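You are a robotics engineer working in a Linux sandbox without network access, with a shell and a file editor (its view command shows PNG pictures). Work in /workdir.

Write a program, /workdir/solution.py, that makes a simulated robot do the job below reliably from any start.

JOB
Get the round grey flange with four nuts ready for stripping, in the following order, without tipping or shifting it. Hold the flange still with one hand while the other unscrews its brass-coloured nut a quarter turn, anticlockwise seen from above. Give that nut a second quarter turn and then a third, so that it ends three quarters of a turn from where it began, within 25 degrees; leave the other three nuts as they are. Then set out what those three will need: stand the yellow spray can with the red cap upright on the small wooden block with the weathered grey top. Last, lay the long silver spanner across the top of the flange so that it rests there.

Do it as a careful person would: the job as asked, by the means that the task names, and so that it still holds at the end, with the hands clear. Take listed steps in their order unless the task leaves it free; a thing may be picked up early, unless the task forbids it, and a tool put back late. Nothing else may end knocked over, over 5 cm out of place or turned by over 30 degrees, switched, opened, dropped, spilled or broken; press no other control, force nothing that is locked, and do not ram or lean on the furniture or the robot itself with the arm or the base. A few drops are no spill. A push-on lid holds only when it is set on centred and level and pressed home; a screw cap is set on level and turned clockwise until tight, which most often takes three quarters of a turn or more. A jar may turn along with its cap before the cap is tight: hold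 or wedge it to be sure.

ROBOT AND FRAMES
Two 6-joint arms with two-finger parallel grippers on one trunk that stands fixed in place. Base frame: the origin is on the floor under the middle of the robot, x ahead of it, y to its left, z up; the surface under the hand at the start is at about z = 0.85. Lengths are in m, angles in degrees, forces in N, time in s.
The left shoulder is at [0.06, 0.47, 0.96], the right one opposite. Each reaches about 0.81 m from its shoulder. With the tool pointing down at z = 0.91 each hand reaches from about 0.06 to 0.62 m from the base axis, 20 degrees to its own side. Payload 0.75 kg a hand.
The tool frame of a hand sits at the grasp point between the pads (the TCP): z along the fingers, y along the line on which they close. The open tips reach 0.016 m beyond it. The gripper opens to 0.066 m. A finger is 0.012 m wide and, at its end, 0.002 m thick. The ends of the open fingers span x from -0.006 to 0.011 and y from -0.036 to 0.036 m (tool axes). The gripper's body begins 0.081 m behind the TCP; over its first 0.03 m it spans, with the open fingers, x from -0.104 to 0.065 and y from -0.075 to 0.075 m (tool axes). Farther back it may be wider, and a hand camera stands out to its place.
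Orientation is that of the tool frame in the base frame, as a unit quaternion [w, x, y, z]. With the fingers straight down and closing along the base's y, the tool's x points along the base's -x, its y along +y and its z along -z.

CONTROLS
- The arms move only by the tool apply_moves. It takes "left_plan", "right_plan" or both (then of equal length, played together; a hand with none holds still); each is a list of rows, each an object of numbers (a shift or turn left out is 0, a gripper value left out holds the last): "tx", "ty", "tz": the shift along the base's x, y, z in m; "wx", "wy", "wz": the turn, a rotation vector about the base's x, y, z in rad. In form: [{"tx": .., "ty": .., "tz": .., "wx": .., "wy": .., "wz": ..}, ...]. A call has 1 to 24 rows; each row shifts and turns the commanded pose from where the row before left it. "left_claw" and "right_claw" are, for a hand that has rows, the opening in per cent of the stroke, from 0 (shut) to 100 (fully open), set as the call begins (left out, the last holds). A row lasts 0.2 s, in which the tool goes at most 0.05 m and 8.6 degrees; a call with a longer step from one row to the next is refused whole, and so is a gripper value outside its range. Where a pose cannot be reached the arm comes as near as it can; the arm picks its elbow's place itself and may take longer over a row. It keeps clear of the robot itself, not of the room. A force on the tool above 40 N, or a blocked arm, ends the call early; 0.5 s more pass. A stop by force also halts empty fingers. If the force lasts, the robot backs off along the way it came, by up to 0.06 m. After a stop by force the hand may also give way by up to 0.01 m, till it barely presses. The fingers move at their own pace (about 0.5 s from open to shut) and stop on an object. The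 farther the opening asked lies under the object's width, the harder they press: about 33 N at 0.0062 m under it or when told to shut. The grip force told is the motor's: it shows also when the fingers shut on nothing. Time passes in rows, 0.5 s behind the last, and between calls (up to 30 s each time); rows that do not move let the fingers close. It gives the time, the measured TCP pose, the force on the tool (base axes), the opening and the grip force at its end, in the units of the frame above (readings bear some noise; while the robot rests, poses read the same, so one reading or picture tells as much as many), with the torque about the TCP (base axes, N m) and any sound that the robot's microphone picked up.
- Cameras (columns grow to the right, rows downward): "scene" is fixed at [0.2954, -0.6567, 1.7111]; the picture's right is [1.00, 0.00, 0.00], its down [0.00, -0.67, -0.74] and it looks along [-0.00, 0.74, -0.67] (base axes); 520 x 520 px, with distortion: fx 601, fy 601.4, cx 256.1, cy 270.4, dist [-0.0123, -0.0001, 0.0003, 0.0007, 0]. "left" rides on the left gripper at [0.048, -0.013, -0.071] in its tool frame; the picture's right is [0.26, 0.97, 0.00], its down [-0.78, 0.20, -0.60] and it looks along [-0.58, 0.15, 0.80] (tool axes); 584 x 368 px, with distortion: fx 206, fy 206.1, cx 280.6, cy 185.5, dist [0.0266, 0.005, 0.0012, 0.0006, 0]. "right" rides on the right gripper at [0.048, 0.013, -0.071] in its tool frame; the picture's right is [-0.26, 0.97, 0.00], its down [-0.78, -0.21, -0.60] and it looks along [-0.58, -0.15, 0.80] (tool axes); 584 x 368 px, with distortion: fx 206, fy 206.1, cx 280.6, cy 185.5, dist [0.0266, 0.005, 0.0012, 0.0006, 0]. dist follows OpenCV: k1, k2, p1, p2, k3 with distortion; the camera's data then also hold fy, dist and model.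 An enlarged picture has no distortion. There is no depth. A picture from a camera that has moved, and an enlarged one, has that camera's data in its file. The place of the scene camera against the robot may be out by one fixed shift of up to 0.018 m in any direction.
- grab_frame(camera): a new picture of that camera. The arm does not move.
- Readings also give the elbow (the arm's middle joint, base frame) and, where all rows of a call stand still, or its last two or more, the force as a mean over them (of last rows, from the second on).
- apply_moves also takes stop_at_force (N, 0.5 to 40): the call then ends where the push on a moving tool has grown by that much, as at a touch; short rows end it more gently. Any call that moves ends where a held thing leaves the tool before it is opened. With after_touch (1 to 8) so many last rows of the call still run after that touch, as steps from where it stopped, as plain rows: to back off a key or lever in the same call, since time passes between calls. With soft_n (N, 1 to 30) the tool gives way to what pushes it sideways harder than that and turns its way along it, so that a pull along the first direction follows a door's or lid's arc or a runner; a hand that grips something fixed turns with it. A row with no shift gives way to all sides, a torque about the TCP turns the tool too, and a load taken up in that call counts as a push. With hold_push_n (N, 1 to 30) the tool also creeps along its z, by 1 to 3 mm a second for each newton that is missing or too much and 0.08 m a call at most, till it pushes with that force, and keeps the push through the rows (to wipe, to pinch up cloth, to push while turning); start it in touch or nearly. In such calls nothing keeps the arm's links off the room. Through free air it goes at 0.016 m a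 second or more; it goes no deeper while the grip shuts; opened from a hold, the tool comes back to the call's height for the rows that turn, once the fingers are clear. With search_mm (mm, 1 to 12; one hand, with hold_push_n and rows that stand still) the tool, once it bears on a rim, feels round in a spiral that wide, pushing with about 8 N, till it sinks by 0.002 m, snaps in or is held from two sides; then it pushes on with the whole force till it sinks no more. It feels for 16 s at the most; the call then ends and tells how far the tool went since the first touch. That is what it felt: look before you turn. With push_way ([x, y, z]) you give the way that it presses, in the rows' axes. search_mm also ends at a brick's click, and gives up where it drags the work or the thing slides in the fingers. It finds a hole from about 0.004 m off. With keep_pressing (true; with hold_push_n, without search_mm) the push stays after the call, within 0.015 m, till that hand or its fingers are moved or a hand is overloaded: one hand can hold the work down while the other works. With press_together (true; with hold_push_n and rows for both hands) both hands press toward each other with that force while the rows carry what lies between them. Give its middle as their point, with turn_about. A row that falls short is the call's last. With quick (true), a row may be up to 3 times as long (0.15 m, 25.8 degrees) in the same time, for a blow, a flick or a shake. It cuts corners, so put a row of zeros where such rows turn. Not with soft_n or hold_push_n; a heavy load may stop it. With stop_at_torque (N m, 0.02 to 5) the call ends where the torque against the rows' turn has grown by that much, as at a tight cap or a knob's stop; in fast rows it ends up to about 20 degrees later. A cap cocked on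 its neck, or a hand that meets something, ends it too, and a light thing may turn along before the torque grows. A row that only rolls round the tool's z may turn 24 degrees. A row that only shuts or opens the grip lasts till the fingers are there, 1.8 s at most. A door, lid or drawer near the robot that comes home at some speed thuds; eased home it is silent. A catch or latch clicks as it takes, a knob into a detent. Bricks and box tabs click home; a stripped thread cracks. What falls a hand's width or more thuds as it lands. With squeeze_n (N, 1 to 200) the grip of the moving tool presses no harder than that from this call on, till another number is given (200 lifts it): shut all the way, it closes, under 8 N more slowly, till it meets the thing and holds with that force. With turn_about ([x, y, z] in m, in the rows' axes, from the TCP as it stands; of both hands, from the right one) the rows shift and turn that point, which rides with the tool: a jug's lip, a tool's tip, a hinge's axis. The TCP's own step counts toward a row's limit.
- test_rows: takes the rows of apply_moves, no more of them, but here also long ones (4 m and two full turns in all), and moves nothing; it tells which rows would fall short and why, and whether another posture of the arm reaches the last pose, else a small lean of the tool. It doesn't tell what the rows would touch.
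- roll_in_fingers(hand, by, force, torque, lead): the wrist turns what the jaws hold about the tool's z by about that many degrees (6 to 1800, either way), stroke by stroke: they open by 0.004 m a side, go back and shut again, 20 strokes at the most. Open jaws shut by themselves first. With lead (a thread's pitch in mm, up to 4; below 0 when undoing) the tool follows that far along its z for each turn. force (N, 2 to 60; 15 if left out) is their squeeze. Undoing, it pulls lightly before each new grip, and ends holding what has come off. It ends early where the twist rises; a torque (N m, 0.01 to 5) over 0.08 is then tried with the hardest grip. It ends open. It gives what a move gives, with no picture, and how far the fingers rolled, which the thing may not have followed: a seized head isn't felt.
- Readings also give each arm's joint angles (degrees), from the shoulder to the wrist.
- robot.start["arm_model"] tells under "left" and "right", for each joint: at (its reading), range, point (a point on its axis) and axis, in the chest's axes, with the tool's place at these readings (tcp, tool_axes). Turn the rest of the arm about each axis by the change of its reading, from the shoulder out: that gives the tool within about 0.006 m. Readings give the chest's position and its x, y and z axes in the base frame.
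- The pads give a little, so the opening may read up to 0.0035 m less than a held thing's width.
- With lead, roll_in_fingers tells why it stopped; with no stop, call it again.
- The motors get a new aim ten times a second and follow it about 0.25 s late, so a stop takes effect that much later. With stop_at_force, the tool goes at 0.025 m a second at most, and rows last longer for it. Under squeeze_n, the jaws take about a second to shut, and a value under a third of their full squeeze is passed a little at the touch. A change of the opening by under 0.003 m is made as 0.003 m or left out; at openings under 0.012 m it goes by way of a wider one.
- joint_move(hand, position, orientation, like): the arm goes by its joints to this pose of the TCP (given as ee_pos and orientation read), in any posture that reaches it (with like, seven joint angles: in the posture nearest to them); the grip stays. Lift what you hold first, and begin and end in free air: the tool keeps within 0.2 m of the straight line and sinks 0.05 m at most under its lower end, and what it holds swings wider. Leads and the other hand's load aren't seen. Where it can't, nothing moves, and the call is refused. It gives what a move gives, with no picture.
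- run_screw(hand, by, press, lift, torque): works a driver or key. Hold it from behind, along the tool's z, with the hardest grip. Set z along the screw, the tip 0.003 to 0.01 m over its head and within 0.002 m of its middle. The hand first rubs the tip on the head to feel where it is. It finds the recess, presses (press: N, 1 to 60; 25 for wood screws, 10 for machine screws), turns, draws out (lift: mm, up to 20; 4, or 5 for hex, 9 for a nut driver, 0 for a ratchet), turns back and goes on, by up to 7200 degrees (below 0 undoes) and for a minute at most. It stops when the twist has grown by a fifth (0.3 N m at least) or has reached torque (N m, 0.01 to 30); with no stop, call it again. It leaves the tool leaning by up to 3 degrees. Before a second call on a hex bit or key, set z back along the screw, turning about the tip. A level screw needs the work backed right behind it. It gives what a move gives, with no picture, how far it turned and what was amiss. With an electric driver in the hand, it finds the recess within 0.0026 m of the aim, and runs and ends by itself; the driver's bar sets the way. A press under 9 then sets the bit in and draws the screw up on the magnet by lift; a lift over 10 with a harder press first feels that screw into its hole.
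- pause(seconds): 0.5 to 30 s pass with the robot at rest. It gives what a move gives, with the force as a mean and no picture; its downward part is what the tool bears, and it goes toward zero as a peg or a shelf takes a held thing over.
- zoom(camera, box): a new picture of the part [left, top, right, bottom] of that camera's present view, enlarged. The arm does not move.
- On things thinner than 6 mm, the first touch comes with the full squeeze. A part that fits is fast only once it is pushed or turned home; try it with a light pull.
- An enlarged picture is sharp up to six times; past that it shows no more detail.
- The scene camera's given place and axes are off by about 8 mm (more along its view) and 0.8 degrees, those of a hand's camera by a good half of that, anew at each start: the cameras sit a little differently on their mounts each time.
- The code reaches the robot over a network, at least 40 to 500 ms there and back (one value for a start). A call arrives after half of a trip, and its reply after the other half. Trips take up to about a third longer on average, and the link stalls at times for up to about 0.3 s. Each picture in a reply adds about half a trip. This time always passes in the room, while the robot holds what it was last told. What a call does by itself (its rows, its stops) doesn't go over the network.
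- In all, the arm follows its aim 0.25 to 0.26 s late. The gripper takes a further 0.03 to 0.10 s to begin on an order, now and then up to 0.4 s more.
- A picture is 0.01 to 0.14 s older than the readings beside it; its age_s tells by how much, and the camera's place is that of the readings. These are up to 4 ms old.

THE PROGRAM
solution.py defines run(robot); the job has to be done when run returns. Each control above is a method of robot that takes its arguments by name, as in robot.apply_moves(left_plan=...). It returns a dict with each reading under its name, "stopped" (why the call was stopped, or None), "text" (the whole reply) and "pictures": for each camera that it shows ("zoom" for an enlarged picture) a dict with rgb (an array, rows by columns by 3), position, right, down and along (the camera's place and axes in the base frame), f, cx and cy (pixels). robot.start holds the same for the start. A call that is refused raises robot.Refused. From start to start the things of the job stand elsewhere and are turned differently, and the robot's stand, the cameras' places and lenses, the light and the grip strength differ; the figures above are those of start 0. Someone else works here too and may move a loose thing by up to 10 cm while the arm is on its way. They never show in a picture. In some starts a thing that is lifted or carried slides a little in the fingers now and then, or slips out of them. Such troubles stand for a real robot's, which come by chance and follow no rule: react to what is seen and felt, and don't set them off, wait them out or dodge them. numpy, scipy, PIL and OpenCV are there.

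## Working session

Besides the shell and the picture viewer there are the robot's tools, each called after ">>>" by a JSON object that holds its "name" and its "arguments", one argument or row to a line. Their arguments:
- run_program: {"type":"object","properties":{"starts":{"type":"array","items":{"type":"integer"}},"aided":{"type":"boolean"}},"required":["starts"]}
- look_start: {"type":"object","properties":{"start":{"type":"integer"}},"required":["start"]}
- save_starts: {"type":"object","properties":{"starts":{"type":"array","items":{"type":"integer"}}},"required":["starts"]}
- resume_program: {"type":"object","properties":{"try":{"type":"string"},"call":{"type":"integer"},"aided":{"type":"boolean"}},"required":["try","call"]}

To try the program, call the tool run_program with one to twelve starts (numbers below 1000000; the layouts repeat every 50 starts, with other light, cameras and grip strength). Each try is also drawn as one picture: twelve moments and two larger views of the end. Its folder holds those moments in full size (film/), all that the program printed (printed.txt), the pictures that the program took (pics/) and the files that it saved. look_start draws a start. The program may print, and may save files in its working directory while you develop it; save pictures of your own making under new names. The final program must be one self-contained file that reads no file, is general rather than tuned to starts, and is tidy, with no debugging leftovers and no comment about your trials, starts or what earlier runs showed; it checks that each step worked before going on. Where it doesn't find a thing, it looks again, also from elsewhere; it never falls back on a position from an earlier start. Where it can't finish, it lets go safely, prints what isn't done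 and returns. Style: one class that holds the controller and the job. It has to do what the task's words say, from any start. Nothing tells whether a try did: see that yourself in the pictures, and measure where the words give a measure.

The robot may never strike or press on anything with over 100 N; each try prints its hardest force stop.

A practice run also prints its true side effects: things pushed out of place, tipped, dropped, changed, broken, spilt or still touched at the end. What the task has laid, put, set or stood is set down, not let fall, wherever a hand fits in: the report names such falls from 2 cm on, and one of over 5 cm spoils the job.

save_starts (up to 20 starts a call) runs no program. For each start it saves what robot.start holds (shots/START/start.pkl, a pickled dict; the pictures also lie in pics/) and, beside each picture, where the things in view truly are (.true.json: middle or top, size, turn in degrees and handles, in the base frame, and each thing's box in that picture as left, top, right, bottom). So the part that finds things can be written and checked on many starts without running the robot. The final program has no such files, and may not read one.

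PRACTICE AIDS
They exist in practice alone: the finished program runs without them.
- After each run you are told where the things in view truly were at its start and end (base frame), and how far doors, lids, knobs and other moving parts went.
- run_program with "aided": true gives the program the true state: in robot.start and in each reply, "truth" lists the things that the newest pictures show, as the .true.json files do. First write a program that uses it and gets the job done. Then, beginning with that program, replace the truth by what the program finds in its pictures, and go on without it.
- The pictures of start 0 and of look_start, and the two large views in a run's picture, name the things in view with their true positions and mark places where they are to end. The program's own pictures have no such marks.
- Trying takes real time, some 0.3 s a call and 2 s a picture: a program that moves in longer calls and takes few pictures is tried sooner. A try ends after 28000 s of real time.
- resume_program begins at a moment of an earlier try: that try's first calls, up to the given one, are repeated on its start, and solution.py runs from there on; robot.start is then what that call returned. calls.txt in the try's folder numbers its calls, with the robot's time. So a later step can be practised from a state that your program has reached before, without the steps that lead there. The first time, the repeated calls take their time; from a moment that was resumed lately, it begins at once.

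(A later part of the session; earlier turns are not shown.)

View /workdir/runs/051_start1252/film.png

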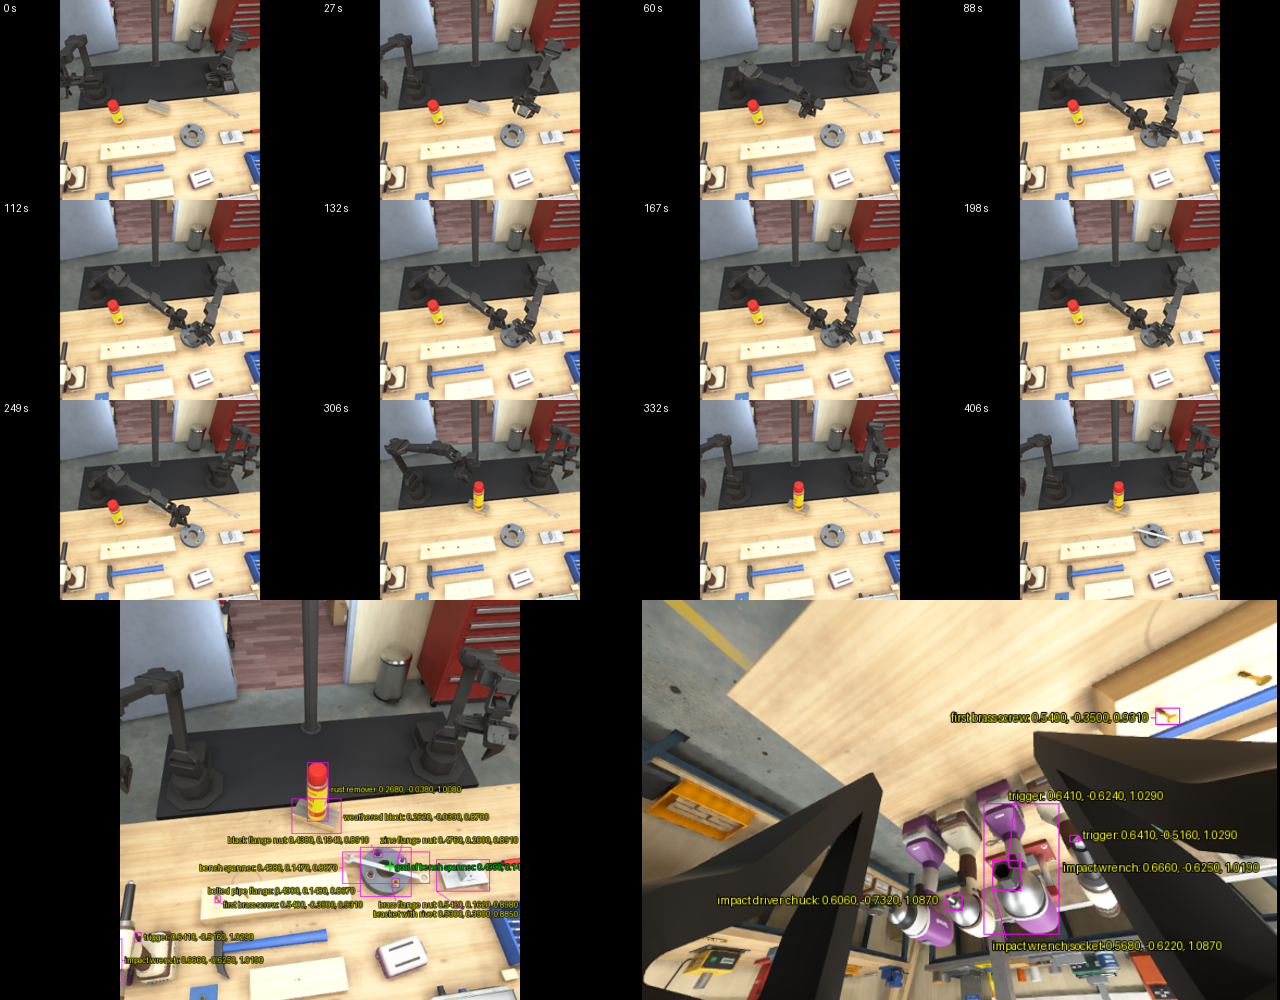

